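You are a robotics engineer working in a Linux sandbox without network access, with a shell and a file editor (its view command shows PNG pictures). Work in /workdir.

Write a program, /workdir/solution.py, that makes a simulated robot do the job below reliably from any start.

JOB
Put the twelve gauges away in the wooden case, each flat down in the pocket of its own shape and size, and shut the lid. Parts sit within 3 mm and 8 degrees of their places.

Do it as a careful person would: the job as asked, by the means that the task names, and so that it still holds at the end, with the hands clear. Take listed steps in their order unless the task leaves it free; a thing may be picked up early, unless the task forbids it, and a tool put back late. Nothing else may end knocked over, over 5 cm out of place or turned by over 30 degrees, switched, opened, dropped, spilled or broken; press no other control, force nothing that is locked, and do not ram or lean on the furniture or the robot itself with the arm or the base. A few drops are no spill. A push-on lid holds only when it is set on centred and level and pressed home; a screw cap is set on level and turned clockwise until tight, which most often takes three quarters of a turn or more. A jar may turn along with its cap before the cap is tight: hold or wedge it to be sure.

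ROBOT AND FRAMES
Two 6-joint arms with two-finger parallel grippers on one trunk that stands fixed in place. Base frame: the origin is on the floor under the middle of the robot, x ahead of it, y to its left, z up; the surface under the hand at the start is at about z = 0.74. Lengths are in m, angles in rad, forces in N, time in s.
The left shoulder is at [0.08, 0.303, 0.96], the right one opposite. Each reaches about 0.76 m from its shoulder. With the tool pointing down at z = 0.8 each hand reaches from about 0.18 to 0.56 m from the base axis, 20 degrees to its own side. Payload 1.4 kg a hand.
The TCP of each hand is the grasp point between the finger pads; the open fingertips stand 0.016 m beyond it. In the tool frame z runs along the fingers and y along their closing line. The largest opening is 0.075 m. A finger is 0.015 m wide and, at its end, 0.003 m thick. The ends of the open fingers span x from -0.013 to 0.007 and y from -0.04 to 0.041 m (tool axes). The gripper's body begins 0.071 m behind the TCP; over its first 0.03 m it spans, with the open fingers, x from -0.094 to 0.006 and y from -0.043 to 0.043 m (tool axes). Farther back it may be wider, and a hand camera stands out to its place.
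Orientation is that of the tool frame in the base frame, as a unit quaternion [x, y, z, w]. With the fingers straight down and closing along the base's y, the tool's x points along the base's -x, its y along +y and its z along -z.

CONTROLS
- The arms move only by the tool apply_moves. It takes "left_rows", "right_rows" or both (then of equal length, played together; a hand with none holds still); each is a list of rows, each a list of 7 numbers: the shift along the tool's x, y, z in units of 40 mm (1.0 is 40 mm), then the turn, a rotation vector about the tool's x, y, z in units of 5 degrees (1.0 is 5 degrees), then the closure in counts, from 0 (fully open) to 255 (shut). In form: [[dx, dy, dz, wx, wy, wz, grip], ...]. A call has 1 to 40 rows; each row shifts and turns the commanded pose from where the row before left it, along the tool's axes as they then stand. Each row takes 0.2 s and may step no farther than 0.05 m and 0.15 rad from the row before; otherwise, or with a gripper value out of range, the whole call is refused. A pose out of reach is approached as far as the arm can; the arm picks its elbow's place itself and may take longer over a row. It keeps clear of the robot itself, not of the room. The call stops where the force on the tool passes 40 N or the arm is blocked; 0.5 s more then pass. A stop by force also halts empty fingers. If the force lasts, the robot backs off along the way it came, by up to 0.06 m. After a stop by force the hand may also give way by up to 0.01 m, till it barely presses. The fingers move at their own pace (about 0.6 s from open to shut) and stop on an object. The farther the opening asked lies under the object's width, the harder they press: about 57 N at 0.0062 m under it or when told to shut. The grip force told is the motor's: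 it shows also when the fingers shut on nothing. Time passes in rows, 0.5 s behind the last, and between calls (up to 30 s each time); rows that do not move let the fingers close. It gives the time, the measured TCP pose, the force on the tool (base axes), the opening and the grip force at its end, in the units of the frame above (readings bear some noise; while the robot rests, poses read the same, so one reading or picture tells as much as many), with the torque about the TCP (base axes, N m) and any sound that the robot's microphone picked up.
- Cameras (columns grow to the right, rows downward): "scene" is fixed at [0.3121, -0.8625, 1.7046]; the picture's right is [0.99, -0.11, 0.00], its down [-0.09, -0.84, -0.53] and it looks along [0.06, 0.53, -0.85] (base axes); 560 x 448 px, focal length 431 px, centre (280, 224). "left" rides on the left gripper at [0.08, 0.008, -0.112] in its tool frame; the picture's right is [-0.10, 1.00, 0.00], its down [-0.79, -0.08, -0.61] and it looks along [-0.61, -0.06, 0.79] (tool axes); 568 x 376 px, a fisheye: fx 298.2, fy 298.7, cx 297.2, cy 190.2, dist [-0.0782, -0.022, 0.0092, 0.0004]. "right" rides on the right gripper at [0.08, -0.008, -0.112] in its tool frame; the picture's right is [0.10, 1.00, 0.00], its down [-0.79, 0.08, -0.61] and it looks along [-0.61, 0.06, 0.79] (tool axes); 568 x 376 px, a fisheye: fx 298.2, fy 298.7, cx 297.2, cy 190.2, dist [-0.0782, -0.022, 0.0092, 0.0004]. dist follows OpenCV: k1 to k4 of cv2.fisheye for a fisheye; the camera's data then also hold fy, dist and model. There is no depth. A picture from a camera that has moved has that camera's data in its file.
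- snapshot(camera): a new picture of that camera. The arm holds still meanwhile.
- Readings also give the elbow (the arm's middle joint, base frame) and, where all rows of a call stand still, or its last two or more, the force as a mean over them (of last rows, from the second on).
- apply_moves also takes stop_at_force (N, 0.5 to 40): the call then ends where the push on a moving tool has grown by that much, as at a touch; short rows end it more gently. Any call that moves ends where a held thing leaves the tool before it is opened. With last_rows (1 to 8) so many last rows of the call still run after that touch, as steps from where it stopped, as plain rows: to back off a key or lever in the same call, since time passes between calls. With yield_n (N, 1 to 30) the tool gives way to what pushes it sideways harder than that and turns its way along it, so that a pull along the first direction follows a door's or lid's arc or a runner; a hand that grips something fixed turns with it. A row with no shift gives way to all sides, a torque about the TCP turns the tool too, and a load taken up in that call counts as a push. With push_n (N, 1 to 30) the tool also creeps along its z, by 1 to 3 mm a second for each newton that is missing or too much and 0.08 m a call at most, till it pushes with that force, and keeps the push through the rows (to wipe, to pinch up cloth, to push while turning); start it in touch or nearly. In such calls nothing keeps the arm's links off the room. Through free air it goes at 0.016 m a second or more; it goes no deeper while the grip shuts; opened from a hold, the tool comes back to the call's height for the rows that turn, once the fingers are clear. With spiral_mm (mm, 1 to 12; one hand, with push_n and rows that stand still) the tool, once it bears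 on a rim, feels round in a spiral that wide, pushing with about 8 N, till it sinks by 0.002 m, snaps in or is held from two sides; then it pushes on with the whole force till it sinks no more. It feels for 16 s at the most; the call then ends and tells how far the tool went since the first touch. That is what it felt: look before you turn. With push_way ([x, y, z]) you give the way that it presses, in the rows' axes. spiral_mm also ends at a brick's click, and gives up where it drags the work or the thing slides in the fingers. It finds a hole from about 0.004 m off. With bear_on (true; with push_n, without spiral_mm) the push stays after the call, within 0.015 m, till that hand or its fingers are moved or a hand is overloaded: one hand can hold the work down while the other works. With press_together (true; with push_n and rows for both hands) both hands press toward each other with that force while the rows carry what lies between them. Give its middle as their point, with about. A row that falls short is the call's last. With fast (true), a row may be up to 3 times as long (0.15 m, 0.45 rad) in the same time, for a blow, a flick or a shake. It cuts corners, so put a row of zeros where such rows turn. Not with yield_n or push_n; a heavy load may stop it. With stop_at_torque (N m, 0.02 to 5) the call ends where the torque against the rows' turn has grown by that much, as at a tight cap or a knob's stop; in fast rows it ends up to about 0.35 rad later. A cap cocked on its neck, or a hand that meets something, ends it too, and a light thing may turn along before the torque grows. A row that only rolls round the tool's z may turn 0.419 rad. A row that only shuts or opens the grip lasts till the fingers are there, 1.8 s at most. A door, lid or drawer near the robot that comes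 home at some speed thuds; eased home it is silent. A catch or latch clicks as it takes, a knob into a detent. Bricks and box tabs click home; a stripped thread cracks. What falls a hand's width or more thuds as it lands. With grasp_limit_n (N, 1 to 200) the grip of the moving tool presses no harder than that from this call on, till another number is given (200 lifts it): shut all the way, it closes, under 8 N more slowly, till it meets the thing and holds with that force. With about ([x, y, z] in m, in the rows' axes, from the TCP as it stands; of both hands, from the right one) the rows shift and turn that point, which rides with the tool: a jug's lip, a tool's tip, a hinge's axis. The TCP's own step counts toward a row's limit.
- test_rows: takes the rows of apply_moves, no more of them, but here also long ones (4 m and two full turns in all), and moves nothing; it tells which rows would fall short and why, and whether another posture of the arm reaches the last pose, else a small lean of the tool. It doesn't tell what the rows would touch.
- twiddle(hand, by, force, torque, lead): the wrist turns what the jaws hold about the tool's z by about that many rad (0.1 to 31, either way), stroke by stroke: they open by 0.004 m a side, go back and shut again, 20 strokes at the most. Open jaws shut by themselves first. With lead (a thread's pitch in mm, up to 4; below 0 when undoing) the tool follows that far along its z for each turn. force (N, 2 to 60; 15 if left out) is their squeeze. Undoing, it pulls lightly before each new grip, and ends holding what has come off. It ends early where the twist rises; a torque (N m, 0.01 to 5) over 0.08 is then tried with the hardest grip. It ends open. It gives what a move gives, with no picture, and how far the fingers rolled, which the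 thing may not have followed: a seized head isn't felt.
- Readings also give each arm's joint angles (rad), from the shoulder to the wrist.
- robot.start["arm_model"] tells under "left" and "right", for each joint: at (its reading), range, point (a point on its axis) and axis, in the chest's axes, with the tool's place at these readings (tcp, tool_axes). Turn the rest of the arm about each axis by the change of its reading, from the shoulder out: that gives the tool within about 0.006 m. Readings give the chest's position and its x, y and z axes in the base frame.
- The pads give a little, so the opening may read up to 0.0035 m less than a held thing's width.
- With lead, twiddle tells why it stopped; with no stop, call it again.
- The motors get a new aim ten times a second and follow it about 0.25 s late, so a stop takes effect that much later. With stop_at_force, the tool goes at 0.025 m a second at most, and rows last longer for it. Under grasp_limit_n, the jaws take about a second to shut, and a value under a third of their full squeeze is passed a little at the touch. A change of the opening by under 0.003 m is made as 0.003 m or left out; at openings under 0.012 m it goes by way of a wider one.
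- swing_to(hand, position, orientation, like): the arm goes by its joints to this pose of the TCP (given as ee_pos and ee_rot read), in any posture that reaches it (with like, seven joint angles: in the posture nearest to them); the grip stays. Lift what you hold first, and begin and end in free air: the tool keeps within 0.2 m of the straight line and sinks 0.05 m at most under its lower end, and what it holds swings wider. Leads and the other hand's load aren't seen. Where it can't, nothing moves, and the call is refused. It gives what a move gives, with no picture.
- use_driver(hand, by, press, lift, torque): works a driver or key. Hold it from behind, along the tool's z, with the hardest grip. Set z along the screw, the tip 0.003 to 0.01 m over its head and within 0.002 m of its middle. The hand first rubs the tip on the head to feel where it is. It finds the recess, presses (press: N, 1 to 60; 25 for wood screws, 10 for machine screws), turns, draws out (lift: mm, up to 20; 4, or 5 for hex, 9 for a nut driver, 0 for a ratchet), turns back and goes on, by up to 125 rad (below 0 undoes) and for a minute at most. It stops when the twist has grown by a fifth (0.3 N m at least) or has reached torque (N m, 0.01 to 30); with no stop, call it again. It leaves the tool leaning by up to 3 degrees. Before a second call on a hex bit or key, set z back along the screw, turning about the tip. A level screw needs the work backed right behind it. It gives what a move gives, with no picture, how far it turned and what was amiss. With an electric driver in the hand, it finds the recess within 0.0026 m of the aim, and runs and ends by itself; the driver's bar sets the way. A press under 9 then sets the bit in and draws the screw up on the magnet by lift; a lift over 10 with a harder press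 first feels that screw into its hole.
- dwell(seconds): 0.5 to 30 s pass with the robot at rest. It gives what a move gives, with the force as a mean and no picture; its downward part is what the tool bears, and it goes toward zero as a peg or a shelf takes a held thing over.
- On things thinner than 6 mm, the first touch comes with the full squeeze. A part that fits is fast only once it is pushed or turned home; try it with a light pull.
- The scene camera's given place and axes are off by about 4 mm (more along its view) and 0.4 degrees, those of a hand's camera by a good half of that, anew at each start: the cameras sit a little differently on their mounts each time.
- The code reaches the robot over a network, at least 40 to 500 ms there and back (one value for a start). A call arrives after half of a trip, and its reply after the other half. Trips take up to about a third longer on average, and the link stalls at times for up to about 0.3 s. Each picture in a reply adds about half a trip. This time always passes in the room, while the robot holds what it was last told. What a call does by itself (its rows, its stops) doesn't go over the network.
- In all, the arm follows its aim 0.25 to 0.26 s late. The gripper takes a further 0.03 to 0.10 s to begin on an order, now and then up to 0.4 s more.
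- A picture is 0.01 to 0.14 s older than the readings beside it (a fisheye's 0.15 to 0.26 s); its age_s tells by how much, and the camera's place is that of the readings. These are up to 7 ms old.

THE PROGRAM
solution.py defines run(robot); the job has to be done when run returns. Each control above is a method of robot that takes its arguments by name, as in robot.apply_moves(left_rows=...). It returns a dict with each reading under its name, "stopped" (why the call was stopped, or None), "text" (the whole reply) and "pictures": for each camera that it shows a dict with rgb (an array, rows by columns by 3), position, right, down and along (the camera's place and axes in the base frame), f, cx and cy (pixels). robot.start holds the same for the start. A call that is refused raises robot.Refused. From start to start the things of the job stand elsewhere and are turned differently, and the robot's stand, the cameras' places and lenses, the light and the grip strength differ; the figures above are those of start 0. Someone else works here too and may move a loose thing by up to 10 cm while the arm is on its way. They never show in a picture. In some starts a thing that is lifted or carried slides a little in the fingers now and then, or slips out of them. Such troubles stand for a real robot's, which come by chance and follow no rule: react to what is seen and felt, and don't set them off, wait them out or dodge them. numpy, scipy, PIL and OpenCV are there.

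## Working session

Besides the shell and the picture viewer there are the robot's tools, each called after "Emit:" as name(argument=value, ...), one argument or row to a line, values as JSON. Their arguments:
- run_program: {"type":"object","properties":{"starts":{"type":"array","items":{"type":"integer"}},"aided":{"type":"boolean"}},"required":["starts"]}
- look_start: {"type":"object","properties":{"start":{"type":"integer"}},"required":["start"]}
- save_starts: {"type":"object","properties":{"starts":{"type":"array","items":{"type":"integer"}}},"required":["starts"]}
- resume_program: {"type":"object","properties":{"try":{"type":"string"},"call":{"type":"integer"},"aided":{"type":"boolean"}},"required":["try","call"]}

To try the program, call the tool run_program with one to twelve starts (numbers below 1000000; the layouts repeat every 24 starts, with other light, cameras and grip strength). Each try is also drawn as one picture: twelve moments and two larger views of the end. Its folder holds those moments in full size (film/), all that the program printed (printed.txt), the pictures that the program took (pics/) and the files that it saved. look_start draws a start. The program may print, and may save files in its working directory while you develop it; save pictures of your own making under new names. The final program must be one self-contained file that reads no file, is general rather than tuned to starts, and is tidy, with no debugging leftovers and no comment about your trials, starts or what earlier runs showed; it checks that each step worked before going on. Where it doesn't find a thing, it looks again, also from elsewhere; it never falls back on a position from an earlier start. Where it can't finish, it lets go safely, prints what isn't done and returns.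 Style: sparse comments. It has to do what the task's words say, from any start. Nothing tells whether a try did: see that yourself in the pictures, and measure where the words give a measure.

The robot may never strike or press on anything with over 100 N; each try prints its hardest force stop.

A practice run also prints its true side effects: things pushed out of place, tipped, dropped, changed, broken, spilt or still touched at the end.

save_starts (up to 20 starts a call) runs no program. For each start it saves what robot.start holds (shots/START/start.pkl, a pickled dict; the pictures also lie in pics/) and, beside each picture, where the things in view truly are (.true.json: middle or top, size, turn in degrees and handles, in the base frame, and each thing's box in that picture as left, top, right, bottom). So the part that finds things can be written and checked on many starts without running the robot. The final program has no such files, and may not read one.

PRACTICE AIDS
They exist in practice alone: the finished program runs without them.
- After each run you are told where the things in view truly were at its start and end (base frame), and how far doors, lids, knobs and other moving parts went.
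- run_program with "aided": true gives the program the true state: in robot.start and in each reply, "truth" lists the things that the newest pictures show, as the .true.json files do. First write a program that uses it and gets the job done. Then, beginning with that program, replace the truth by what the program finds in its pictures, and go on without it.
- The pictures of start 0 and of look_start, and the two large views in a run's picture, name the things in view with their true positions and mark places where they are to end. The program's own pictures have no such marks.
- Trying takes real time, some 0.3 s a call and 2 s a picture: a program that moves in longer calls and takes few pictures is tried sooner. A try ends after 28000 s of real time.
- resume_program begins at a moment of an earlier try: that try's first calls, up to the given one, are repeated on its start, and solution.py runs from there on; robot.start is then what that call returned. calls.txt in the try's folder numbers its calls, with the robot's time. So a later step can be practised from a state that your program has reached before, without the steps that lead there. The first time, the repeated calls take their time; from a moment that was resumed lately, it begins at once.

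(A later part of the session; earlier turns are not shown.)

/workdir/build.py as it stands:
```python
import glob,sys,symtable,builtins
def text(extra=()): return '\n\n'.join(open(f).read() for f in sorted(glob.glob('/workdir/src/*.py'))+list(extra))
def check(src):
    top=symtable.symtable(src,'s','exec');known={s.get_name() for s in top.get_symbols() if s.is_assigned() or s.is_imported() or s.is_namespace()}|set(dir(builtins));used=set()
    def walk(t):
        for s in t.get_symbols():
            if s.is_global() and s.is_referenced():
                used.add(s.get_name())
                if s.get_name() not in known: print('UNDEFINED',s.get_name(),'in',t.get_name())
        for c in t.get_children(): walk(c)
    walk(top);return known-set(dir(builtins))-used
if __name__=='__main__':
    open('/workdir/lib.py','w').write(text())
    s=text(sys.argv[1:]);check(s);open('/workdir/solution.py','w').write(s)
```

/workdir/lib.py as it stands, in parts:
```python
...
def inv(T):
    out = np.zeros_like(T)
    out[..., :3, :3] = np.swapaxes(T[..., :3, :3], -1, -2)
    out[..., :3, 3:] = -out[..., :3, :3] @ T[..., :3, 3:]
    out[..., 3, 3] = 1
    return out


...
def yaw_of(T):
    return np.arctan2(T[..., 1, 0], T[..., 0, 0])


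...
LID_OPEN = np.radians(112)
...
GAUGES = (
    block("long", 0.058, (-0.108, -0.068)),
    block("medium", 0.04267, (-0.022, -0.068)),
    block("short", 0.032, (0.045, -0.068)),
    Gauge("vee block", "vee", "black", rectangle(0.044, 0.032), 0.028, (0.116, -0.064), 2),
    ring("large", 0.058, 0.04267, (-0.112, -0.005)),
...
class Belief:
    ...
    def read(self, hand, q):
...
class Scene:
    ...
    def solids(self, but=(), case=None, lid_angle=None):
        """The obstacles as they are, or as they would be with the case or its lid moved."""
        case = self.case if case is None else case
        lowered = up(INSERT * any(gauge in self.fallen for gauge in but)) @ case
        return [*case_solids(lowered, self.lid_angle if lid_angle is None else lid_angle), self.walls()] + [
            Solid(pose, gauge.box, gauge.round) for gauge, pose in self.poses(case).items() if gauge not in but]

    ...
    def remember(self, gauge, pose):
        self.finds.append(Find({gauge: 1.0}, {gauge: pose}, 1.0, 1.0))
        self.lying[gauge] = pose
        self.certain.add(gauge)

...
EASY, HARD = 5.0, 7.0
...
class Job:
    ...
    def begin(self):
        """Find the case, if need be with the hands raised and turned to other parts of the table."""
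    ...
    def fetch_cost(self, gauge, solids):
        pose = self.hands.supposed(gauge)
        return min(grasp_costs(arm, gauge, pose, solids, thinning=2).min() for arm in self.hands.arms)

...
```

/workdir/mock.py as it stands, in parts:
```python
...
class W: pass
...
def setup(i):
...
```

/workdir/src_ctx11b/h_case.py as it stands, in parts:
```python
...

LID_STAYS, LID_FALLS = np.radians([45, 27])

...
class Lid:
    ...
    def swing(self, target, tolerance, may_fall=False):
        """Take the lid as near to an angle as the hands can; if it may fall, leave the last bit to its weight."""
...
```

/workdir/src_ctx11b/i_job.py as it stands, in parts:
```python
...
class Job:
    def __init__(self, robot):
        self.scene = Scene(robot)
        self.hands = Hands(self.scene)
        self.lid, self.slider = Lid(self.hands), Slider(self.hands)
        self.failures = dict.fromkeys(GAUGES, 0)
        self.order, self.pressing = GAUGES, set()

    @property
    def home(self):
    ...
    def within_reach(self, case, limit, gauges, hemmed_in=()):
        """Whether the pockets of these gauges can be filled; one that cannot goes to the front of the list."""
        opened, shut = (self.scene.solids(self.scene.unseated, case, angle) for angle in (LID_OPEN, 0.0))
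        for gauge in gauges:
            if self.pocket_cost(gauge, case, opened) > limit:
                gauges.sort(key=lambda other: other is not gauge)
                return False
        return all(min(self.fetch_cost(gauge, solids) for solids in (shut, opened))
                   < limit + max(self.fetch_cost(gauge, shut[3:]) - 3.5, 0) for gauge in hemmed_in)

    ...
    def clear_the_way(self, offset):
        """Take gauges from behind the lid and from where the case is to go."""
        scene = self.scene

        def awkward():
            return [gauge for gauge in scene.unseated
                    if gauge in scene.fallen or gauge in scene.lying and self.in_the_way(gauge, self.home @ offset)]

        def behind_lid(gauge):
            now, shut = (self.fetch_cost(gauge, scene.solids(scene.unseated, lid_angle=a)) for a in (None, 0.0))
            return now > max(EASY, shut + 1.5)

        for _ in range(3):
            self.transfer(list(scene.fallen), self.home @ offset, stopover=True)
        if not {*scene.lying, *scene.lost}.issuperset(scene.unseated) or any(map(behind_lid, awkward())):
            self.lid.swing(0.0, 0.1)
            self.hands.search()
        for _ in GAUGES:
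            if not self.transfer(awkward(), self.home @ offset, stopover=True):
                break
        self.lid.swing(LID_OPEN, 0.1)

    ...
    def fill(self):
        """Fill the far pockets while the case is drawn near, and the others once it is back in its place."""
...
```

```bash
cd /workdir && time python3 mock.py 2>&1 | tail -24; for i in $(seq -w 0 23); do echo "$i $(grep -a '== lid' runs/mock_$i/log.txt | sed 's/.*== lid//' | sed 's/\].*/]/' | tr '\n' '|')"; done
```

```text
Still running in the background as job /tmp/bash_jobs.1000/907a8bd5d9bc (pid 14457).
```

```bash
cd /workdir && cat src/e_scene.py
```

```text
# ---------------------------------------------------------------- what is where

@dataclass(eq=False)
class Find:
    """Something on the table, with the evidence for each gauge that it may be."""
    votes: dict
    poses: dict
    weight: float = 0.0
    sharpest: float = 0.0

    @property
    def best(self):
        return max(self.votes, key=self.votes.get)

    @property
    def place(self):
        return self.poses[self.best][:3, 3]

    def add(self, matches, weight):
        for match in {match.gauge: match for match in reversed(matches)}.values():
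            self.votes[match.gauge] = self.votes.get(match.gauge, 0) + weight * match.score
            if weight > 0.7 * self.sharpest or match.gauge not in self.poses:
                self.poses[match.gauge] = match.pose
        self.weight += weight
        self.sharpest = max(0.8 * self.sharpest, weight)


class Scene:
    def __init__(self, robot):
        self.robot = robot
        self.belief = Belief()
        self.arms = {name: Arm(robot, name, self.belief) for name in SIDES}
        self.arms["left"].other, self.arms["right"].other = self.arms["right"], self.arms["left"]
        self.mounts, self.finger_fits = {}, dict.fromkeys(SIDES, 0)
        self.finds, self.lying, self.certain, self.seated, self.held = [], {}, set(), set(), None
        self.lost, self.fallen = {}, {}
        self.table_votes, self.covered = np.zeros((2, *FLOOR.shape[:2]))
        self.table, self.open_view = None, {}
        pictures = robot.start["pictures"]
        self.belief.put("scene camera", camera_pose(pictures["scene"]), [0.003, 0.003, 0.006, 0.005, 0.005, 0.005])
        for name, arm in self.arms.items():
            self.mounts[name] = inv(forward(arm.nominal, arm.reading)) @ camera_pose(pictures[name])
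            self.belief.put(arm.camera, self.mounts[name], [0.0014, 0.0014, 0.0028, 0.004, 0.004, 0.004], name)
        for name in ("case", "room"):
            self.belief.put(name, np.eye(4), np.zeros(6))
        self.belief.put("lid", lid_frame(LID_OPEN), [0, 0, 0, 0.04, 0, 0], "case")

    @property
    def case(self):
        return self.belief.pose("case")

    @property
    def lid_angle(self):
        lid = self.belief.value["lid"]
        return np.arctan2(lid[1, 2], lid[1, 1])

    @property
    def unseated(self):
        return [gauge for gauge in GAUGES if gauge not in self.seated]

    def poses(self, case):
        return self.lying | {gauge: case @ gauge.seat for gauge in GAUGES if gauge in self.seated}

    def solids(self, but=(), case=None, lid_angle=None):
        """The obstacles as they are, or as they would be with the case or its lid moved."""
        case = self.case if case is None else case
        lowered = up(INSERT * any(gauge in self.fallen for gauge in but)) @ case
        return [*case_solids(lowered, self.lid_angle if lid_angle is None else lid_angle), self.walls()] + [
            Solid(pose, gauge.box, gauge.round) for gauge, pose in self.poses(case).items() if gauge not in but]

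    def gauge_hulls(self, but=()):
        poses = self.poses(self.case) | ({self.held: self.belief.pose("gauge")} if self.held else {})
        return [carry(pose, gauge_hull(gauge)) for gauge, pose in poses.items() if gauge not in but]

    def lid_hulls(self):
        return list(carry(self.belief.pose("lid"), np.array(lid_hulls())))

    def case_hulls(self):
        tiles = [corners((x - 0.055, y - 0.0525, -0.032), (x + 0.055, y + 0.0525, 0))
                 for x in (-0.11, 0, 0.11) for y in (-0.0525, 0.0525)]
        return list(carry(self.case, np.array(tiles))) + self.lid_hulls()

    def snap(self, camera):
        if camera in self.arms:
            self.arms[camera].settle()
        return self.develop(camera, self.robot.snapshot(camera=camera)["pictures"][camera])

    def develop(self, camera, data):
        picture = Picture(camera + " camera", data)
        hulls = []
        for name, arm in self.arms.items():
            if name == camera:
                self.belief.read(name, inverse(arm.nominal, picture.pose @ inv(self.mounts[name])))
                if arm.opening > WIDE - 0.0005 and self.finger_fits[name] < 2:
                    self.track_fingers(picture, arm)
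                hulls += [carry(arm.pose, part) for part in hand_hulls(arm.side, arm.opening)]
            else:
                hulls += [at + size * BALL for at, size in zip(*arm_balls(arm.base, arm.q, arm.opening))]
        if camera == "scene":
            hulls += [solid.corners() for solid in TRUNK]
        picture.pose = self.belief.pose(picture.camera)
        picture.clear = picture.without(hulls)
        picture.balance()
        if camera in self.arms and (camera not in self.open_view or self.arms[camera].opening > WIDE - 0.002):
            self.open_view[camera] = copy.copy(picture)
        return picture

    def expect(self, picture, name):
        T, H = self.belief.relative(name, picture.camera)
        return T, H @ self.belief.P @ H.T

    def calibrated(self, picture):
        return np.trace(self.expect(picture, "case")[1][3:, 3:]) < 0.03 ** 2

    def accept(self, picture, name, fit, slack=np.zeros((6, 6))):
        H = self.belief.relative(name, picture.camera)[1]
        room = self.belief.pose("room")
        self.belief.correct(fit.root @ H, fit.evidence, np.eye(6) + fit.root @ slack @ fit.root.T)
        picture.pose = self.belief.pose(picture.camera)
        drift = self.belief.pose("room") @ inv(room)
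        for poses in [self.lying, self.fallen] + [find.poses for find in self.finds]:
            poses.update({gauge: drift @ pose for gauge, pose in poses.items()})

    def track_fingers(self, picture, arm):
        edges = open_hand_edges(arm.side)
        fit = fit_edges(picture, picture.clear, lambda eye: edges, *self.expect(picture, arm.name), (18, 10, 6, 3, 2))
        if fit.share > 0.8:
            self.accept(picture, arm.name, fit)
            self.finger_fits[arm.name] += 1

    def fit_case(self, picture, doubt=np.zeros(6)):
        T, prior = self.expect(picture, "case")
        prior = prior + np.diag(doubt ** 2)
        mask = picture.without(self.gauge_hulls() + self.lid_hulls())
        fit = fit_edges(picture, mask, case_edges, T, prior, (8, 4, 2.5, 2))
        if fit.share < 0.7 and fit.visible > 30:
            votes = felt_votes(picture, picture.clear)
            count = 16 if doubt.any() else 4
            firsts = np.random.default_rng(0).multivariate_normal(np.zeros(6), prior, count)
            for first in firsts * np.minimum(np.c_[:count] / 2, 1):
                rough = fit_felt(picture, votes, T, prior, first)
                again = fit_edges(picture, picture.clear, case_edges, T, prior, (8, 6, 4, 2.5, 2), rough)
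                fit = max(fit, again, key=lambda f: f.matched * f.share)
                if fit.share > 0.7:
                    break
        return fit

    def track_case(self, picture):
        fit = self.fit_case(picture)
        good = fit.matched > 35 and fit.share > 0.5
        if not good and fit.visible > 150:
            fit = self.fit_case(picture, on_table(0.04, 0.15))
            good = fit.matched > 100 and fit.share > 0.55
            self.belief.loosen("case", on_table(0.04, 0.15) * good)
        if good:
            self.accept(picture, "case", fit)
        return good

    def find_case(self, pictures):
        guess = guess_case(sum(seen_from_above(p, felt_votes(p, p.clear), RIM) for p in pictures))
        scores = []
        for pose in (guess, guess @ rot(2, np.pi)):
            self.belief.put("case", pose, on_table(0.03, 0.15))
            scores.append(sum(self.fit_case(picture).matched for picture in pictures))
        self.belief.put("case", guess @ rot(2, np.pi * np.argmax(scores)), on_table(0.03, 0.15))
        self.belief.put("room", np.eye(4), np.zeros(6), "case")
        self.belief.attach("room", None)
        return any([self.track_case(picture) for picture in pictures])

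    def track_lid(self, picture, doubt=0.0):
        """Measure the lid's angle, which may have changed by up to `doubt`."""
        T, prior = self.expect(picture, "lid")
        count, angle = int(30 + 300 * min(doubt, 0.8)), self.lid_angle
        firsts = 1.3 * RANDOM.multivariate_normal(np.zeros(6), prior, count)
        firsts[:, 3] += angle - np.linspace(max(angle - doubt, 0), min(angle + doubt, LID_OPEN), count)
        prior[3, 3] += doubt ** 2
        model = functools.partial(lid_edges, (inv(self.case @ lid_frame(0)) @ picture.pose)[:3, 3])
        fit = functools.partial(fit_edges, picture, picture.clear, model, T, prior)

        def merit(found):
            overswing = max(abs(angle - found.deviation[3] - LID_OPEN / 2) - LID_OPEN / 2 - 0.02, 0)
            surprise = found.deviation @ np.linalg.solve(prior + 1e-12 * np.eye(6), found.deviation)
            return found.score - 500 * overswing - 2 * surprise

        rough = sorted((fit((6,), first) for first in firsts), key=merit)
        best = max((fit((4, 2.5, 2), first) for first in [np.zeros(6)] + [f.deviation for f in rough[-8:]]), key=merit)
        good = best.matched > 25 and best.share > 0.35
        if good:
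            self.belief.loosen("lid", [0, 0, 0, doubt, 0, 0])
            self.accept(picture, "lid", best, np.diag(np.square([0.001] * 3 + [0.006] * 3)))
        return good

    def level(self, point):
        """The height of what a thing at this place lies on."""
        if inset(rectangle(0.33, 0.21), carry(inv(self.case), point[None])[0]) < 0:
            return TABLE
        return RIM + (INSERT if self.lid_angle > 0.3 else LID_BOX[1][2])

    def gauge_fitter(self, picture, gauge, pose):
        eye, level = picture.pose[:3, 3], self.level(gauge.middle(pose))
        hulls = self.gauge_hulls([gauge, REST]) + (self.case_hulls() if level == TABLE else self.lid_hulls())
        mask = picture.without([hull for hull in hulls if norm(hull - eye).min() < norm(pose[:3, 3] - eye)
                                and hull[:, 2].max() > pose[2, 3] + 0.005 and not self.held])
        sunk = level + 0.001 if TABLE < level > pose[2, 3] + 0.003 else 0
        return functools.partial(fit_edges, picture, mask, functools.partial(edges_above, gauge, pose, sunk),
                                 inv(picture.pose) @ pose)

    def track_gauge(self, picture, gauge):
        """Fit a gauge where it is expected or, failing that, some strides away."""
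        pose, prior = self.belief.pose("gauge"), self.expect(picture, "gauge")[1]
        fit = self.gauge_fitter(picture, gauge, pose)
        best, doubt = fit(prior, (5, 3, 2, 1.5)), 0
        count = int(np.clip(np.sqrt(np.trace(prior[:3, :3])) / 0.0015, 2, 6))
        strides, lead = np.c_[0.0045 * pose[:2, :3], np.zeros((2, 3))], 0.15
        steps = grid(*[range(-count, count + 1)] * 2)
        if self.held:
            strides, steps, lead = np.array([[*-0.004 * pose[2, :3], 0, 0, 0]]), grid(range(4)), 0.3
        if best.share < 1 - lead:
            wider = (2 + count) * strides.T @ strides
            firsts = np.column_stack(steps) @ strides
            rough = sorted((fit(prior + wider, (6,), first) for first in firsts), key=by_score)
            far = max((fit(prior + wider, (4, 2, 1.5), f.deviation) for f in rough[-5:]), key=by_score)
            if far.share > best.share + lead and far.score > best.score:
                best, doubt = far, wider
        good = best.share > 0.5 and best.matched > 5
        if good:
            self.belief.loosen("gauge", doubt)
            sight = (inv(pose) @ picture.pose)[:3, 3]
            slack = np.diag(np.square([0.0002] * 3 + [0.025, 0.025, 0.012]))
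            slack[:3, :3] += 0.02 ** 2 * np.outer(sight, sight)
            self.accept(picture, "gauge", best, slack)
        return good

    def sits_in_pocket(self, picture, gauge):
        self.belief.put("gauge", gauge.seat, on_table(0.001, 0.02 * (not gauge.round), 0.0004), "case")
        prior = self.expect(picture, "gauge")[1]
        fit = self.gauge_fitter(picture, gauge, self.case @ gauge.seat)(prior, (5, 3, 2, 1.5))
        log('  SITS', gauge.name, '%.2f %d' % (fit.share, fit.visible), fit.deviation * 1e3, true_offset(gauge, gauge.seat))
        return fit.share > 0.52

    def leeway(self, gauge, pose, picture):
        """Covariance of a lying gauge's pose: on the open table it lies flat, which helps little in a low view."""
        beside_case = Solid(self.case, CASE_BOX).distance(gauge.middle(pose)) < gauge.radius
        free = beside_case or self.level(gauge.middle(pose)) > TABLE
        sight = picture.pose[:3, 3] - gauge.middle(pose)
        ranging = np.r_[0.003 * sight[:2] / max(sight[2], 0.04), np.zeros(4)]
        rise = 0.005 if free else 0.003 * (gauge.shape == "ball" and pose[2, 3] > TABLE + 0.004)
        rise = np.clip(norm(ranging) - 0.003, rise, 0.005)
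        spin = 0.1 * (not gauge.round or pose[2, 2] < 0.5)
        turns = np.array([0.15 * free, 0.15 * free, spin]) * (gauge.shape != "ball")
        root = adjoint(inv(pose) @ shift(*gauge.middle(pose))) @ np.c_[np.diag([0.004, 0.004, rise, *turns]), ranging]
        return root @ root.T

    def seek(self, picture, gauge, spot):
        """Look around a spot for a dropped gauge, which may lie anyhow."""
        may_perch = gauge.shape == "ball" and REST in self.lying
        hulls = self.gauge_hulls([gauge] + [REST] * may_perch) + self.lid_hulls() * int(self.lid_angle > 0.3)
        finishes = finish_maps(picture).clip(0, 0.3) - felt_map(picture)
        evidence = gauge_evidence(picture, picture.without(hulls), finishes)
        start = shift(*spot[:2], self.level(spot))
        near_case = Solid(self.case, CASE_BOX).distance(start[:3, 3]) < 0.06
        reach = int(min(0.11 * picture.focal[0] / norm((picture.pose - start)[:3, 3]), 135))
        loose = np.float32([(layer + cv2.dilate(layer, disc(3))) / 2 + 0.15 * (layer != 0) for layer in evidence])
        matches = [match_gauge(picture, loose, gauge, start @ pose, reach) for pose in attitudes(gauge, near_case)]
        found = []
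        for match in sorted(matches, key=by_score)[-20:]:
            middle = gauge.middle(match.pose)
            moved, perch = (picture.ground(picture.pixels(middle[None])[0], middle[2] - start[2, 3] + level)
                            for level in (self.level(middle), TABLE + REST.height))
            if may_perch and on_rest(self.lying[REST], perch):
                moved = perch
            pose = match_gauge(picture, loose, gauge, shift(*moved - middle) @ match.pose, 5).pose
            fit = self.gauge_fitter(picture, gauge, pose)(2 * self.leeway(gauge, pose, picture), (7, 5, 3, 2, 1.5))
            match = match_gauge(picture, evidence, gauge, pose @ from_vector(fit.deviation), 1)
            match.score *= fit.share + 0.15 * (match.pose[2, 2] > 0.99)
            log('    seek %.2f %.2f %.5f' % (fit.share, match.share, match.score), match.pose[2, :3], gauge.middle(match.pose) * 1e3)
            if fit.share > 0.55 and fit.share * match.share > 0.17:
                found.append(match)
        return max(found, key=by_score).pose if found else None

    def adopt(self, gauge, pose):
        """Take note of how a dropped gauge has been found to lie."""
        self.forget(gauge, pose[:3, 3])
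        off = inv(self.case @ gauge.seat) @ pose
        turn = wrap(yaw_of(off), 2 * np.pi / gauge.turns) * (not gauge.round)
        if norm(off[:2, 3]) < 0.003 and off[2, 3] < 0.004 and off[2, 2] > 0.995 and abs(turn) < 0.1:
            self.seated.add(gauge)
        elif pose[2, 2] > 0.995 and pose[2, 3] < TABLE + 0.004:
            self.remember(gauge, flat(*pose[:2, 3], TABLE, yaw_of(pose)))
        else:
            self.lying[gauge] = self.fallen[gauge] = pose
            self.certain.add(gauge)

    def lose(self, gauge, place):
        self.forget(gauge, place)
        self.seated.discard(gauge)
        self.lost[gauge] = place
        self.distrust(place, 1.0 if gauge.round else 0.3)

    def look(self, camera):
        picture = self.snap(camera)
        self.track_case(picture)
        if self.held and self.belief.parent["gauge"] == camera:
            self.belief.loosen("gauge", [0.0003, 0.0003, 0.0005] + [0.003] * 3)
            self.track_gauge(picture, self.held)
        return picture

    def map_table(self, picture, mask):
        smooth = cv2.blur(picture.rgb, (3, 3))
        votes = np.where(is_table(smooth), smooth[..., 2] > 0.7 * TABLE_COLOUR[2], -0.7) * mask
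        eye = picture.pose[:3, 3]
        steep = norm(FLOOR - eye[:2]) < 2 * (eye[2] - TABLE)
        self.table_votes += seen_from_above(picture, votes.astype(np.float32), TABLE) * steep
        region = cv2.morphologyEx((self.table_votes > 0.3).astype(np.uint8), cv2.MORPH_OPEN, disc(3))
        labels = cv2.connectedComponents(region)[1]
        beside_case = labels[(norm(FLOOR - self.case[:2, 3]) < 0.25) & (labels > 0)]
        if len(beside_case):
            hull = cv2.convexHull(FLOOR[np.isin(labels, beside_case)].astype(np.float32))
            self.table = cv2.approxPolyDP(hull, 0.005, True)[:, 0].astype(float)

    def walls(self):
        """Walls may stand just beyond the table and the robot's own space."""
        around = [pose[:2, 3] + polygon(0.06, 6) for pose in self.lying.values()]
        floor = np.vstack([self.table, corners((-0.25, -0.42), (0.35, 0.42)), *around]).astype(np.float32)
        return Walls(widened(cv2.convexHull(floor)[:, 0].astype(float), 0.06))

    def survey(self, picture):
        """Bring the list of things on the table up to date with a picture."""
        picture.pose = self.belief.pose(picture.camera)
        if not self.calibrated(picture):
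            return
        mask = picture.without(self.case_hulls() + self.gauge_hulls(self.lying.keys() - self.fallen.keys()))
        self.map_table(picture, mask)
        quality = view_quality(picture, mask, FLOOR.reshape(-1, 2))
        self.covered = np.maximum(self.covered, quality.reshape(self.covered.shape))
        busy = (picture.edges[0] > 0.9) & mask
        rows, columns = np.nonzero(busy)
        self.finds = [find for find in self.finds if not seen_bare(picture, mask, busy, find)]
        busy[rows, columns] = inset(self.table, picture.ground(np.c_[columns, rows], TABLE)) > 0.012
        wanted = [gauge for gauge in (*GAUGES, REST) if gauge not in {*self.seated, *self.fallen, self.held}]
        for matches in recognise(picture, gauge_evidence(picture, mask, finish_maps(picture)), busy, wanted):
            best = matches[0]
            near = [find for find in self.finds if (find.best is REST) == (best.gauge is REST)
                    and norm(find.place[:2] - best.pose[:2, 3]) < max(0.024, best.gauge.radius)]
            if not near:
                self.finds.append(Find({}, {}))
            elif best.gauge is REST and best.share < 0.6:
                continue
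            shape = silhouette(picture, best.gauge, best.pose)
            visible = mask[shape].sum() / (shape.sum() + 1)
            weight = best.share * visible ** 4 / max(norm((picture.pose - best.pose)[:3, 3]), 0.15) * picture.focal[0]
            (near or self.finds)[-1].add(matches, weight / 1000)
        self.name_finds(wanted)

    def name_finds(self, wanted):
        votes = np.array([[find.votes.get(gauge, 0) / (find.weight + 0.1) for gauge in wanted] for find in self.finds])
        self.lying, self.certain = dict(self.fallen), set(self.fallen)
        for row, column in zip(*linear_sum_assignment(votes.reshape(-1, len(wanted)), True)):
            if votes[row, column] > 0.7 * votes[row].max():
                self.lying[wanted[column]] = self.finds[row].poses[wanted[column]]
                if self.finds[row].weight > 0.35:
                    self.certain.add(wanted[column])

    def remember(self, gauge, pose):
        self.finds.append(Find({gauge: 1.0}, {gauge: pose}, 1.0, 1.0))
        self.lying[gauge] = pose
        self.certain.add(gauge)

    def forget(self, gauge, place):
        self.finds = [find for find in self.finds if find.best is REST or norm((find.place - place)[:2]) > 0.024]
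        for known in (self.lying, self.fallen, self.lost):
            known.pop(gauge, None)
        self.certain.discard(gauge)

    def distrust(self, place, radius):
        self.covered[norm(FLOOR - place[:2]) < radius] = 0


def view_quality(picture, mask, spots):
    """From 0 to 1: how well a gauge at each spot on the table would show."""
    points = raised(spots, TABLE + 0.012)
    sight = picture.pose[:3, 3] - points
    scale = picture.focal[0] / norm(sight)
    u, v = np.clip(picture.pixels(points), 0, np.array(mask.shape[::-1]) - 1).astype(int).T
    room = cv2.distanceTransform(mask, cv2.DIST_L2, 3)[v, u] / scale
    return np.clip(room / 0.015 - 0.6, 0, 1) * np.clip(scale * unit(sight)[:, 2] / 700, 0, 1)


def seen_bare(picture, mask, busy, find):
    shape = cv2.dilate(silhouette(picture, find.best, find.poses[find.best]).astype(np.uint8), disc(3)) > 0
    return shape.sum() > 250 and mask[shape].mean() > 0.85 and busy[shape].sum() < 0.5 * np.sqrt(shape.sum())
```

```bash
cd /workdir && cat /tmp/bash_jobs.1000/907a8bd5d9bc/stdout; cat > t90.py <<'E'
from mock import *
import mock
def one(i):
    J=setup(i);J.begin();S=J.scene
    for g in list(W.true): S.remember(g,W.true.pop(g))
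    out=['%2d yaw %.0f'%(i,np.degrees(yaw_of(S.case)))]
    for g in S.unseated:
        c=[J.fetch_cost(g,S.solids(S.unseated,lid_angle=np.radians(a))) for a in (112,90,70,55,46,38,30,0)]
        if c[0]>max(EASY,c[-1]+1.5): out.append('     %-22s'%g.name+' '.join('%5.1f'%x for x in c)+'  at %s'%((inv(S.case)@S.lying[g])[:2,3]*1e3))
    return '\n'.join(out)
if __name__=='__main__':
    import multiprocessing as mp
    print('angles 112,90,70,55,46,38,30,0')
    with mp.get_context('fork').Pool(2,maxtasksperchild=1) as P:
        for l in P.imap(one,range(24)): print(l,flush=True)
E
time python3 t90.py
```

```text
 0 seated 12 lid 0 off 0 t 686 pics 76 cpu 41 moves 14 lid 2 slide 0 troubles 0 
 1 seated 12 lid 0 off 0 t 749 pics 82 cpu 60 moves 14 lid 3 slide 0 troubles 0 
 2 seated 12 lid 0 off 0 t 997 pics 111 cpu 71 moves 17 lid 6 slide 0 troubles 0 
 3 seated 12 lid 0 off 0 t 926 pics 104 cpu 67 moves 15 lid 5 slide 0 troubles 0 
 4 seated 12 lid 0 off 0 t 932 pics 100 cpu 62 moves 16 lid 6 slide 0 troubles 0 
 5 seated 12 lid 0 off 0 t 746 pics 80 cpu 46 moves 15 lid 2 slide 0 troubles 0 
 6 seated 12 lid 0 off 0 t 850 pics 91 cpu 60 moves 14 lid 5 slide 0 troubles 0 
 7 seated 12 lid 0 off 0 t 575 pics 68 cpu 38 moves 13 lid 1 slide 0 troubles 0 
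 8 seated 12 lid 0 off 0 t 846 pics 90 cpu 63 moves 16 lid 3 slide 0 troubles 0 
 9 seated 12 lid 0 off 0 t 660 pics 79 cpu 38 moves 14 lid 1 slide 0 troubles 0 
10 seated 12 lid 0 off 0 t 632 pics 68 cpu 46 moves 12 lid 2 slide 0 troubles 0 
11 seated 12 lid 0 off 0 t 818 pics 90 cpu 58 moves 13 lid 6 slide 0 troubles 0 
12 seated 12 lid 0 off 4 t 808 pics 89 cpu 44 moves 14 lid 1 slide 2 troubles 0 
13 seated 12 lid 0 off 0 t 913 pics 104 cpu 49 moves 15 lid 5 slide 0 troubles 0 
14 seated 12 lid 0 off 0 t 1117 pics 125 cpu 76 moves 19 lid 6 slide 0 troubles 0 
15 seated 12 lid 0 off 5 t 704 pics 80 cpu 38 moves 14 lid 1 slide 2 troubles 0 
16 seated 12 lid 0 off 0 t 818 pics 91 cpu 48 moves 16 lid 3 slide 0 troubles 0 
17 seated 12 lid 0 off 0 t 888 pics 96 cpu 50 moves 15 lid 6 slide 0 troubles 0 
18 seated 12 lid 0 off 0 t 643 pics 70 cpu 38 moves 13 lid 1 slide 0 troubles 0 
19 seated 12 lid 0 off 14 t 1186 pics 128 cpu 106 moves 17 lid 4 slide 8 troubles 1 
20 seated 12 lid 0 off 0 t 788 pics 88 cpu 53 moves 14 lid 5 slide 0 troubles 0 
21 seated 12 lid 0 off 5 t 895 pics 98 cpu 98 moves 15 lid 4 slide 2 troubles 0 
22 seated 12 lid 0 off 1 t 1174 pics 131 cpu 153 moves 18 lid 8 slide 2 troubles 0 
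23 seated 12 lid 0 off 24 t 808 pics 91 cpu 63 moves 13 lid 5 slide 1 troubles 0 
00  right [112 46]| right [46 0]|
01  left [112 0]| left [0 112]| left [112 0]|
02  right [112.          45.81818182]| left [46.32745339  0.        ]| left [ 0.         86.54545455]| right [ 86.5357936 112.       ]| right [111.49889259  45.61318333]| left [46.13057793  0.        ]|
03  right [112.          45.81818182]| right [45.81083732  0.        ]| right [  0. 112.]| right [111.92698075  45.78831031]| right [45.80148079  0.        ]|
04  right [112.          45.81818182]| left [46.24495053  0.        ]| left [  0.         101.81818182]| right [101.70969401 112.        ]| right [111.47347915  45.60278693]| left [46.03541288  0.        ]|
05  left [112.          45.81818182]| right [46.28739898  0.        ]|
06  right [112.          45.81818182]| right [46.77995284  0.        ]| left [  0. 112.]| right [111.9209464   45.78584171]| right [46.80914842  0.        ]|
07  right [112.   0.]|
08  left [112.   0.]| left [  0. 112.]| left [112.   0.]|
09  right [112.   0.]|
10  right [112.          45.81818182]| right [46.70749839  0.        ]|
11  left [112.          45.81818182]| left [46.80892387  0.        ]| left [ 0.         61.09090909]| left [ 60.9089663 112.       ]| left [111.46353956  45.59872073]| left [46.55090588  0.        ]|
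12  right [112.   0.]|
13  left [112.          45.81818182]| left [46.09831964  0.        ]| left [  0. 112.]| left [111.94961027  45.79756784]| left [46.09515954  0.        ]|
14  right [112.          45.81818182]| left [46.28875942  0.        ]| left [  0.         101.81818182]| right [101.77754411 112.        ]| right [111.59599159  45.65290565]| left [46.09342473  0.        ]|
15  right [112.   0.]|
16  right [112.   0.]| right [  0. 112.]| right [111.91645371   0.        ]|
17  right [112.          45.81818182]| left [46.28589371  0.        ]| left [ 0.         91.63636364]| right [ 91.61378863 112.        ]| right [111.54981334  45.63401455]| left [46.07448117  0.        ]|
18  left [112.   0.]|
19  right [112.          45.81818182]| right [ 45.88151866 112.        ]| right [111.85474259  45.75875833]| right [45.8038523  0.       ]|
20  left [112.          45.81818182]| right [46.13652383  0.        ]| right [  0. 112.]| left [111.92586033  45.78785195]| right [46.08035974  0.        ]|
21  right [112.          45.81818182]| right [ 46.33536643 112.        ]| right [110.9650136   45.39477829]| left [46.0172738  10.22606085]|
22  left [112.          45.81818182]| right [46.74238227  0.        ]| right [  0. 112.]| left [111.96489708  45.80382153]| right [46.61512959  0.        ]| right [  0. 112.]| left [111.86707975  45.76380535]| right [46.67457391  0.        ]|
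23  right [112.          45.81818182]| right [46.23460649  0.        ]| right [  0. 112.]| right [111.88571263  45.7714279 ]| right [46.15890837  0.        ]|
angles 112,90,70,55,46,38,30,0
 0 yaw 161
 1 yaw -90
     medium master sphere    inf   inf   inf   2.0   1.9   1.9   1.9   1.9  at [-158 195]
 2 yaw -171
     large ring gauge        inf   1.3   0.3   0.1   0.1   0.1   0.1   0.1  at [120.74631016 174.25650227]
 3 yaw -89
     long gauge block        5.6   2.5   2.5   2.5   2.5   2.5   2.5   2.5  at [-193.81617091  241.41932792]
     angle gauge             inf   inf   inf   inf   0.6   0.3   0.3   0.3  at [108.14289356 179.13993015]
     medium master sphere    inf   inf   inf   inf   inf   6.7   3.4   0.8  at [-126.03089599  171.22562091]
 4 yaw 177
     large ring gauge        inf   4.5   2.1   2.1   1.9   1.8   1.7   1.7  at [-133.71731167  201.27762061]
 5 yaw -8
 6 yaw -99
     large ring gauge        inf   inf   2.1   1.6   1.6   1.5   1.4   1.4  at [138.76112585 204.2213259 ]
 7 yaw -100
 8 yaw -171
     vee block               inf   1.7   1.7   1.7   1.7   1.7   1.7   1.7  at [-190.73746761  227.64054659]
     small ring gauge        inf   0.1   0.0   0.0   0.0   0.0   0.0   0.0  at [122.89650093 213.40208541]
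 9 yaw -104
10 yaw -85
11 yaw -83
     small ring gauge        inf   inf   inf   inf   inf   4.9   3.2   1.3  at [ 74.12304561 193.40830931]
12 yaw -71
13 yaw -88
     medium gauge block      inf   inf   inf   9.1   9.1   8.4   8.4   1.3  at [161.01299011 169.48397274]
14 yaw -171
     vee block               6.9   inf   inf   0.5   0.4   0.4   0.3   0.2  at [298.29712601  93.48702913]
     angle gauge             inf   inf   inf   6.8   5.8   5.0   3.4   0.4  at [139.76698619 160.10680676]
15 yaw -76
16 yaw -92
     large ring gauge        inf   inf   inf   inf   5.4   4.4   3.6   1.8  at [173.81783644 180.17591331]
17 yaw -167
     medium gauge block      inf   0.8   0.8   0.8   0.8   0.8   0.8   0.8  at [-27.40767678 268.03510825]
18 yaw -81
19 yaw 96
     large ring gauge        inf   0.9   0.4   0.3   0.3   0.3   0.3   0.2  at [-105.18652814  195.06356476]
20 yaw -100
     small ring gauge        inf   3.9   1.9   1.8   1.8   1.8   1.8   1.8  at [122.31866042 227.69968229]
21 yaw 175
     medium gauge block      inf   6.3   2.9   1.8   1.6   1.3   1.0   0.7  at [ 89.13639531 174.43251713]
22 yaw -90
     medium gauge block      inf   inf   inf   inf   inf   inf   inf   1.0  at [102. 200.]
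23 yaw -89
real	1m38.626s
user	2m53.196s
sys	0m15.977s
```

```bash
cd /workdir && cat ed.py && python3 - <<'E'
import re
p='src/i_job.py';s=open(p).read()
def rep(a,b):
    global s
    assert s.count(a)==1,a
    s=s.replace(a,b)
rep("""        self.order, self.pressing = GAUGES, set()
""","""        self.order, self.pressing = GAUGES, set()
        self.lowest_lid = LID_AJAR
""")
rep("""        opened, shut = (self.scene.solids(self.scene.unseated, case, angle) for angle in (LID_OPEN, 0.0))
""","""        opened, lowered = (self.scene.solids(self.scene.unseated, case, angle) for angle in (LID_OPEN, self.lowest_lid))
""")
rep("""for solids in (shut, opened))
                   < limit + max(self.fetch_cost(gauge, shut[3:]) - 3.5, 0)""","""for solids in (lowered, opened))
                   < limit + max(self.fetch_cost(gauge, opened[3:]) - 3.5, 0)""")
rep("""            now, shut = (self.fetch_cost(gauge, scene.solids(scene.unseated, lid_angle=a)) for a in (None, 0.0))
            return now > max(EASY, shut + 1.5)
""","""            now, lowered = (self.fetch_cost(gauge, scene.solids(scene.unseated, lid_angle=angle))
                            for angle in (None, self.lowest_lid))
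            return now > max(EASY, lowered + 1.5)
""")
rep("self.lid.swing(0.0, 0.1)","self.lid.swing(self.lowest_lid, 0.1)")
rep("""        for _ in range(3):
            if scene.unseated:
                self.fill()
""","""        for self.lowest_lid in (LID_AJAR, 0.0, 0.0):
            if scene.unseated:
                self.fill()
""")
open(p,'w').write(s)
p='src/h_case.py';s=open(p).read()
rep("LID_STAYS, LID_FALLS = np.radians([45, 27])","LID_AJAR, LID_STAYS, LID_FALLS = np.radians([45.5, 45, 27])")
open(p,'w').write(s)
E
timeout 570 python3 mock.py 3 11 13 14 16 22 23 1; for i in 03 11 13 14 16 22 23 01; do echo "--$i"; grep -a '== lid\|== prep\|== slide\|TROUB\|== far' runs/mock_$i/log.txt | cut -c1-150; done
```

```text
import glob
def rep(old,new,count=1):
    hits=[f for f in sorted(glob.glob('/workdir/src/*.py')) if old in open(f).read()]
    n=sum(open(f).read().count(old) for f in hits)
    if n==0 or (count and n!=count): print('!! %d matches:'%n,old[:70]);return
    for f in hits: s=open(f).read();open(f,'w').write(s.replace(old,new))
def cut(a,b,new):
    """replace from a up to (not including) b; b None = end of file"""
    hits=[f for f in sorted(glob.glob('/workdir/src/*.py')) if a in open(f).read()]
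    if len(hits)!=1: print('!! %d files:'%len(hits),a[:70]);return
    s=open(hits[0]).read();i=s.index(a);j=len(s) if b is None else s.index(b,i+1);open(hits[0],'w').write(s[:i]+new+s[j:])
 3 seated 12 lid 0 off 23 t 1059 pics 116 cpu 120 moves 16 lid 6 slide 1 troubles 1 
11 seated 12 lid 0 off 23 t 819 pics 90 cpu 56 moves 14 lid 4 slide 1 troubles 0 
13 seated 12 lid 0 off 25 t 1001 pics 116 cpu 82 moves 14 lid 6 slide 3 troubles 1 
14 seated 12 lid 0 off 0 t 1047 pics 117 cpu 75 moves 18 lid 4 slide 0 troubles 0 
16 seated 12 lid 0 off 0 t 864 pics 95 cpu 58 moves 17 lid 3 slide 0 troubles 0 
22 seated 12 lid 0 off 2 t 1077 pics 119 cpu 250 moves 19 lid 4 slide 2 troubles 0 
23 seated 12 lid 0 off 35 t 777 pics 87 cpu 65 moves 13 lid 4 slide 1 troubles 0 
 1 seated 12 lid 0 off 0 t 738 pics 82 cpu 65 moves 14 lid 3 slide 0 troubles 0 
--03
  77.3 == prepare [0 0 0] cpu 9 -medium master sphere
  77.3 == lid right [112 46] 0.05 [-0 -224 14]
 196.4 == lid right [46 112] 0.05 [0 -224 14]
 231.0 TROUBLE the case has to make more room @prepare
 232.0 == prepare [-0 -20 0] cpu 47
 278.6 == slide left [-22 -93 -2] 6 2 expect [-0 -20 0] goal [-0 -20 0]
 304.4 == lid right [112 46] 0.05 [-0 -224 14]
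 389.4 == lid right [45 112] 0.05 [0 -224 14]
 972.2 == lid right [112 46] 0.05 [-0 -224 14]
1011.6 == lid left [46 0] 0.05 [0 -229 16]
--11
  13.6 == prepare [-2 -20 0] cpu 13
  59.2 == slide left [-22 -93 -4] 0 2 expect [-2 -20 0] goal [-2 -20 -0]
  87.0 == lid left [112 46] 0.04 [-90 -197 20]
 169.0 == lid left [46 112] 0.04 [-90 -197 20]
 732.8 == lid left [112 46] 0.04 [-90 -197 20]
 770.6 == lid right [47 0] 0.05 [0 -229 16]
--13
  77.9 == prepare [2.16840434e-16 0.00000000e+00 0.00000000e+00] cpu 8 -medium gauge block
  77.9 == lid left [112.   45.5] 0.05 [-6.01853108e-33 -2.23500000e+02  1.40000000e+01]
 121.2 == lid left [ 45.79998743 112.        ] 0.05 [-4.81482486e-32 -2.23500000e+02  1.40000000e+01]
 156.0 TROUBLE the case has to make more room @prepare
 157.0 == prepare [2.16840434e-16 0.00000000e+00 2.00000000e+02] cpu 37
 157.0 == lid left [111.88601597  45.5       ] 0.05 [-6.01853108e-33 -2.23500000e+02  1.40000000e+01]
 187.0 == lid left [ 45.78923055 112.        ] 0.05 [-4.81482486e-32 -2.23500000e+02  1.40000000e+01]
 217.2 == slide right [151.975      -64.          -2.44452431] 6 1 expect [ 2.95237213  6.09268649 70.13873299] goal [2.16840434e-16 0.00000000e+00 2.
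 244.8 == slide left [-151.475       -68.           -2.44452431] 6 1 expect [-1.51940143 -6.94136724 58.2994977 ] goal [ -4.7717483   -3.08167223 121.
 270.6 == slide right [151.975      -64.          -2.44452431] 6 1 expect [-1.42443886  8.51915804 48.27055046] goal [-1.72199823 10.25938471 58.07559
 909.8 == lid right [111.87758136  45.76810147] 0.05 [-6.01853108e-33 -2.23500000e+02  1.40000000e+01]
 949.4 == lid left [46.14098636  0.        ] 0.05 [   0.  -229.    16.5]
--14
  79.8 == prepare [0. 0. 0.] cpu 10 -angle gauge
  79.8 == lid right [112.   45.5] 0.04 [  90. -197.   20.]
 219.4 == lid right [ 45.94190851 112.        ] 0.04 [  90. -197.   20.]
 964.3 == lid right [111.57487887  45.64426863] 0.04 [  90. -197.   20.]
1000.3 == lid left [46.12013344  0.        ] 0.05 [ 9.62964972e-32 -2.23500000e+02  1.40000000e+01]
--16
  19.3 == prepare [0. 0. 0.] cpu 8
  19.3 == lid right [112.   45.5] 0.05 [-6.01853108e-33 -2.23500000e+02  1.40000000e+01]
 101.7 == lid right [ 45.94285145 112.        ] 0.05 [   0.  -223.5   14. ]
 809.3 == lid right [111.86972502   0.        ] 0.05 [   0.  -223.5   14. ]
--22
  54.7 == prepare [-1.38777878e-14 -8.00000000e+01  2.00000000e+02] cpu 176
 164.5 == slide left [-22.         -92.975       -2.77385921] 6 8 expect [  0.5653919  -76.05852702 184.01177049] goal [-2.77555756e-14 -8.00000000e+0
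 208.7 == lid left [112.   45.5] 0.04 [ -90. -197.   20.]
 330.1 == lid left [ 46.3443932 112.       ] 0.04 [ -90. -197.   20.]
 371.9 == far []
 371.9 == slide left [-22.         -92.975       -2.77385921] 6 8 expect [  14.75567524   74.80686636 -175.0791598 ] goal [  16.17739382   77.30853953
 987.1 == lid left [111.58299095  45.64758721] 0.04 [-153. -150.   20.]
1031.3 == lid right [46.6036196  0.       ] 0.05 [   0.  -229.    16.5]
--23
  23.5 == prepare [  -0.34904813  -19.9969539  -200.        ] cpu 17
  23.5 == slide right [151.975      -64.          -2.44452431] 6 3 expect [  -0.76222505  -20.33108615 -190.09940258] goal [  -0.34904813  -19.9969539
  51.1 == lid right [112.   45.5] 0.05 [-6.01853108e-33 -2.23500000e+02  1.40000000e+01]
 127.1 == lid right [ 45.75874396 112.        ] 0.05 [-4.81482486e-32 -2.23500000e+02  1.40000000e+01]
 686.1 == lid left [111.86002918  45.76092103] 0.05 [   0.  -223.5   14. ]
 729.3 == lid right [46.03128887  0.        ] 0.05 [   0.  -229.    16.5]
--01
  13.4 == prepare [0. 0. 0.] cpu 10
  13.4 == lid left [112.   45.5] 0.05 [-6.01853108e-33 -2.23500000e+02  1.40000000e+01]
  95.8 == lid left [ 45.89239196 112.        ] 0.05 [-4.81482486e-32 -2.23500000e+02  1.40000000e+01]
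 678.6 == lid left [111.870132   0.      ] 0.05 [ 3.00926554e-33 -2.23500000e+02  1.40000000e+01]
```

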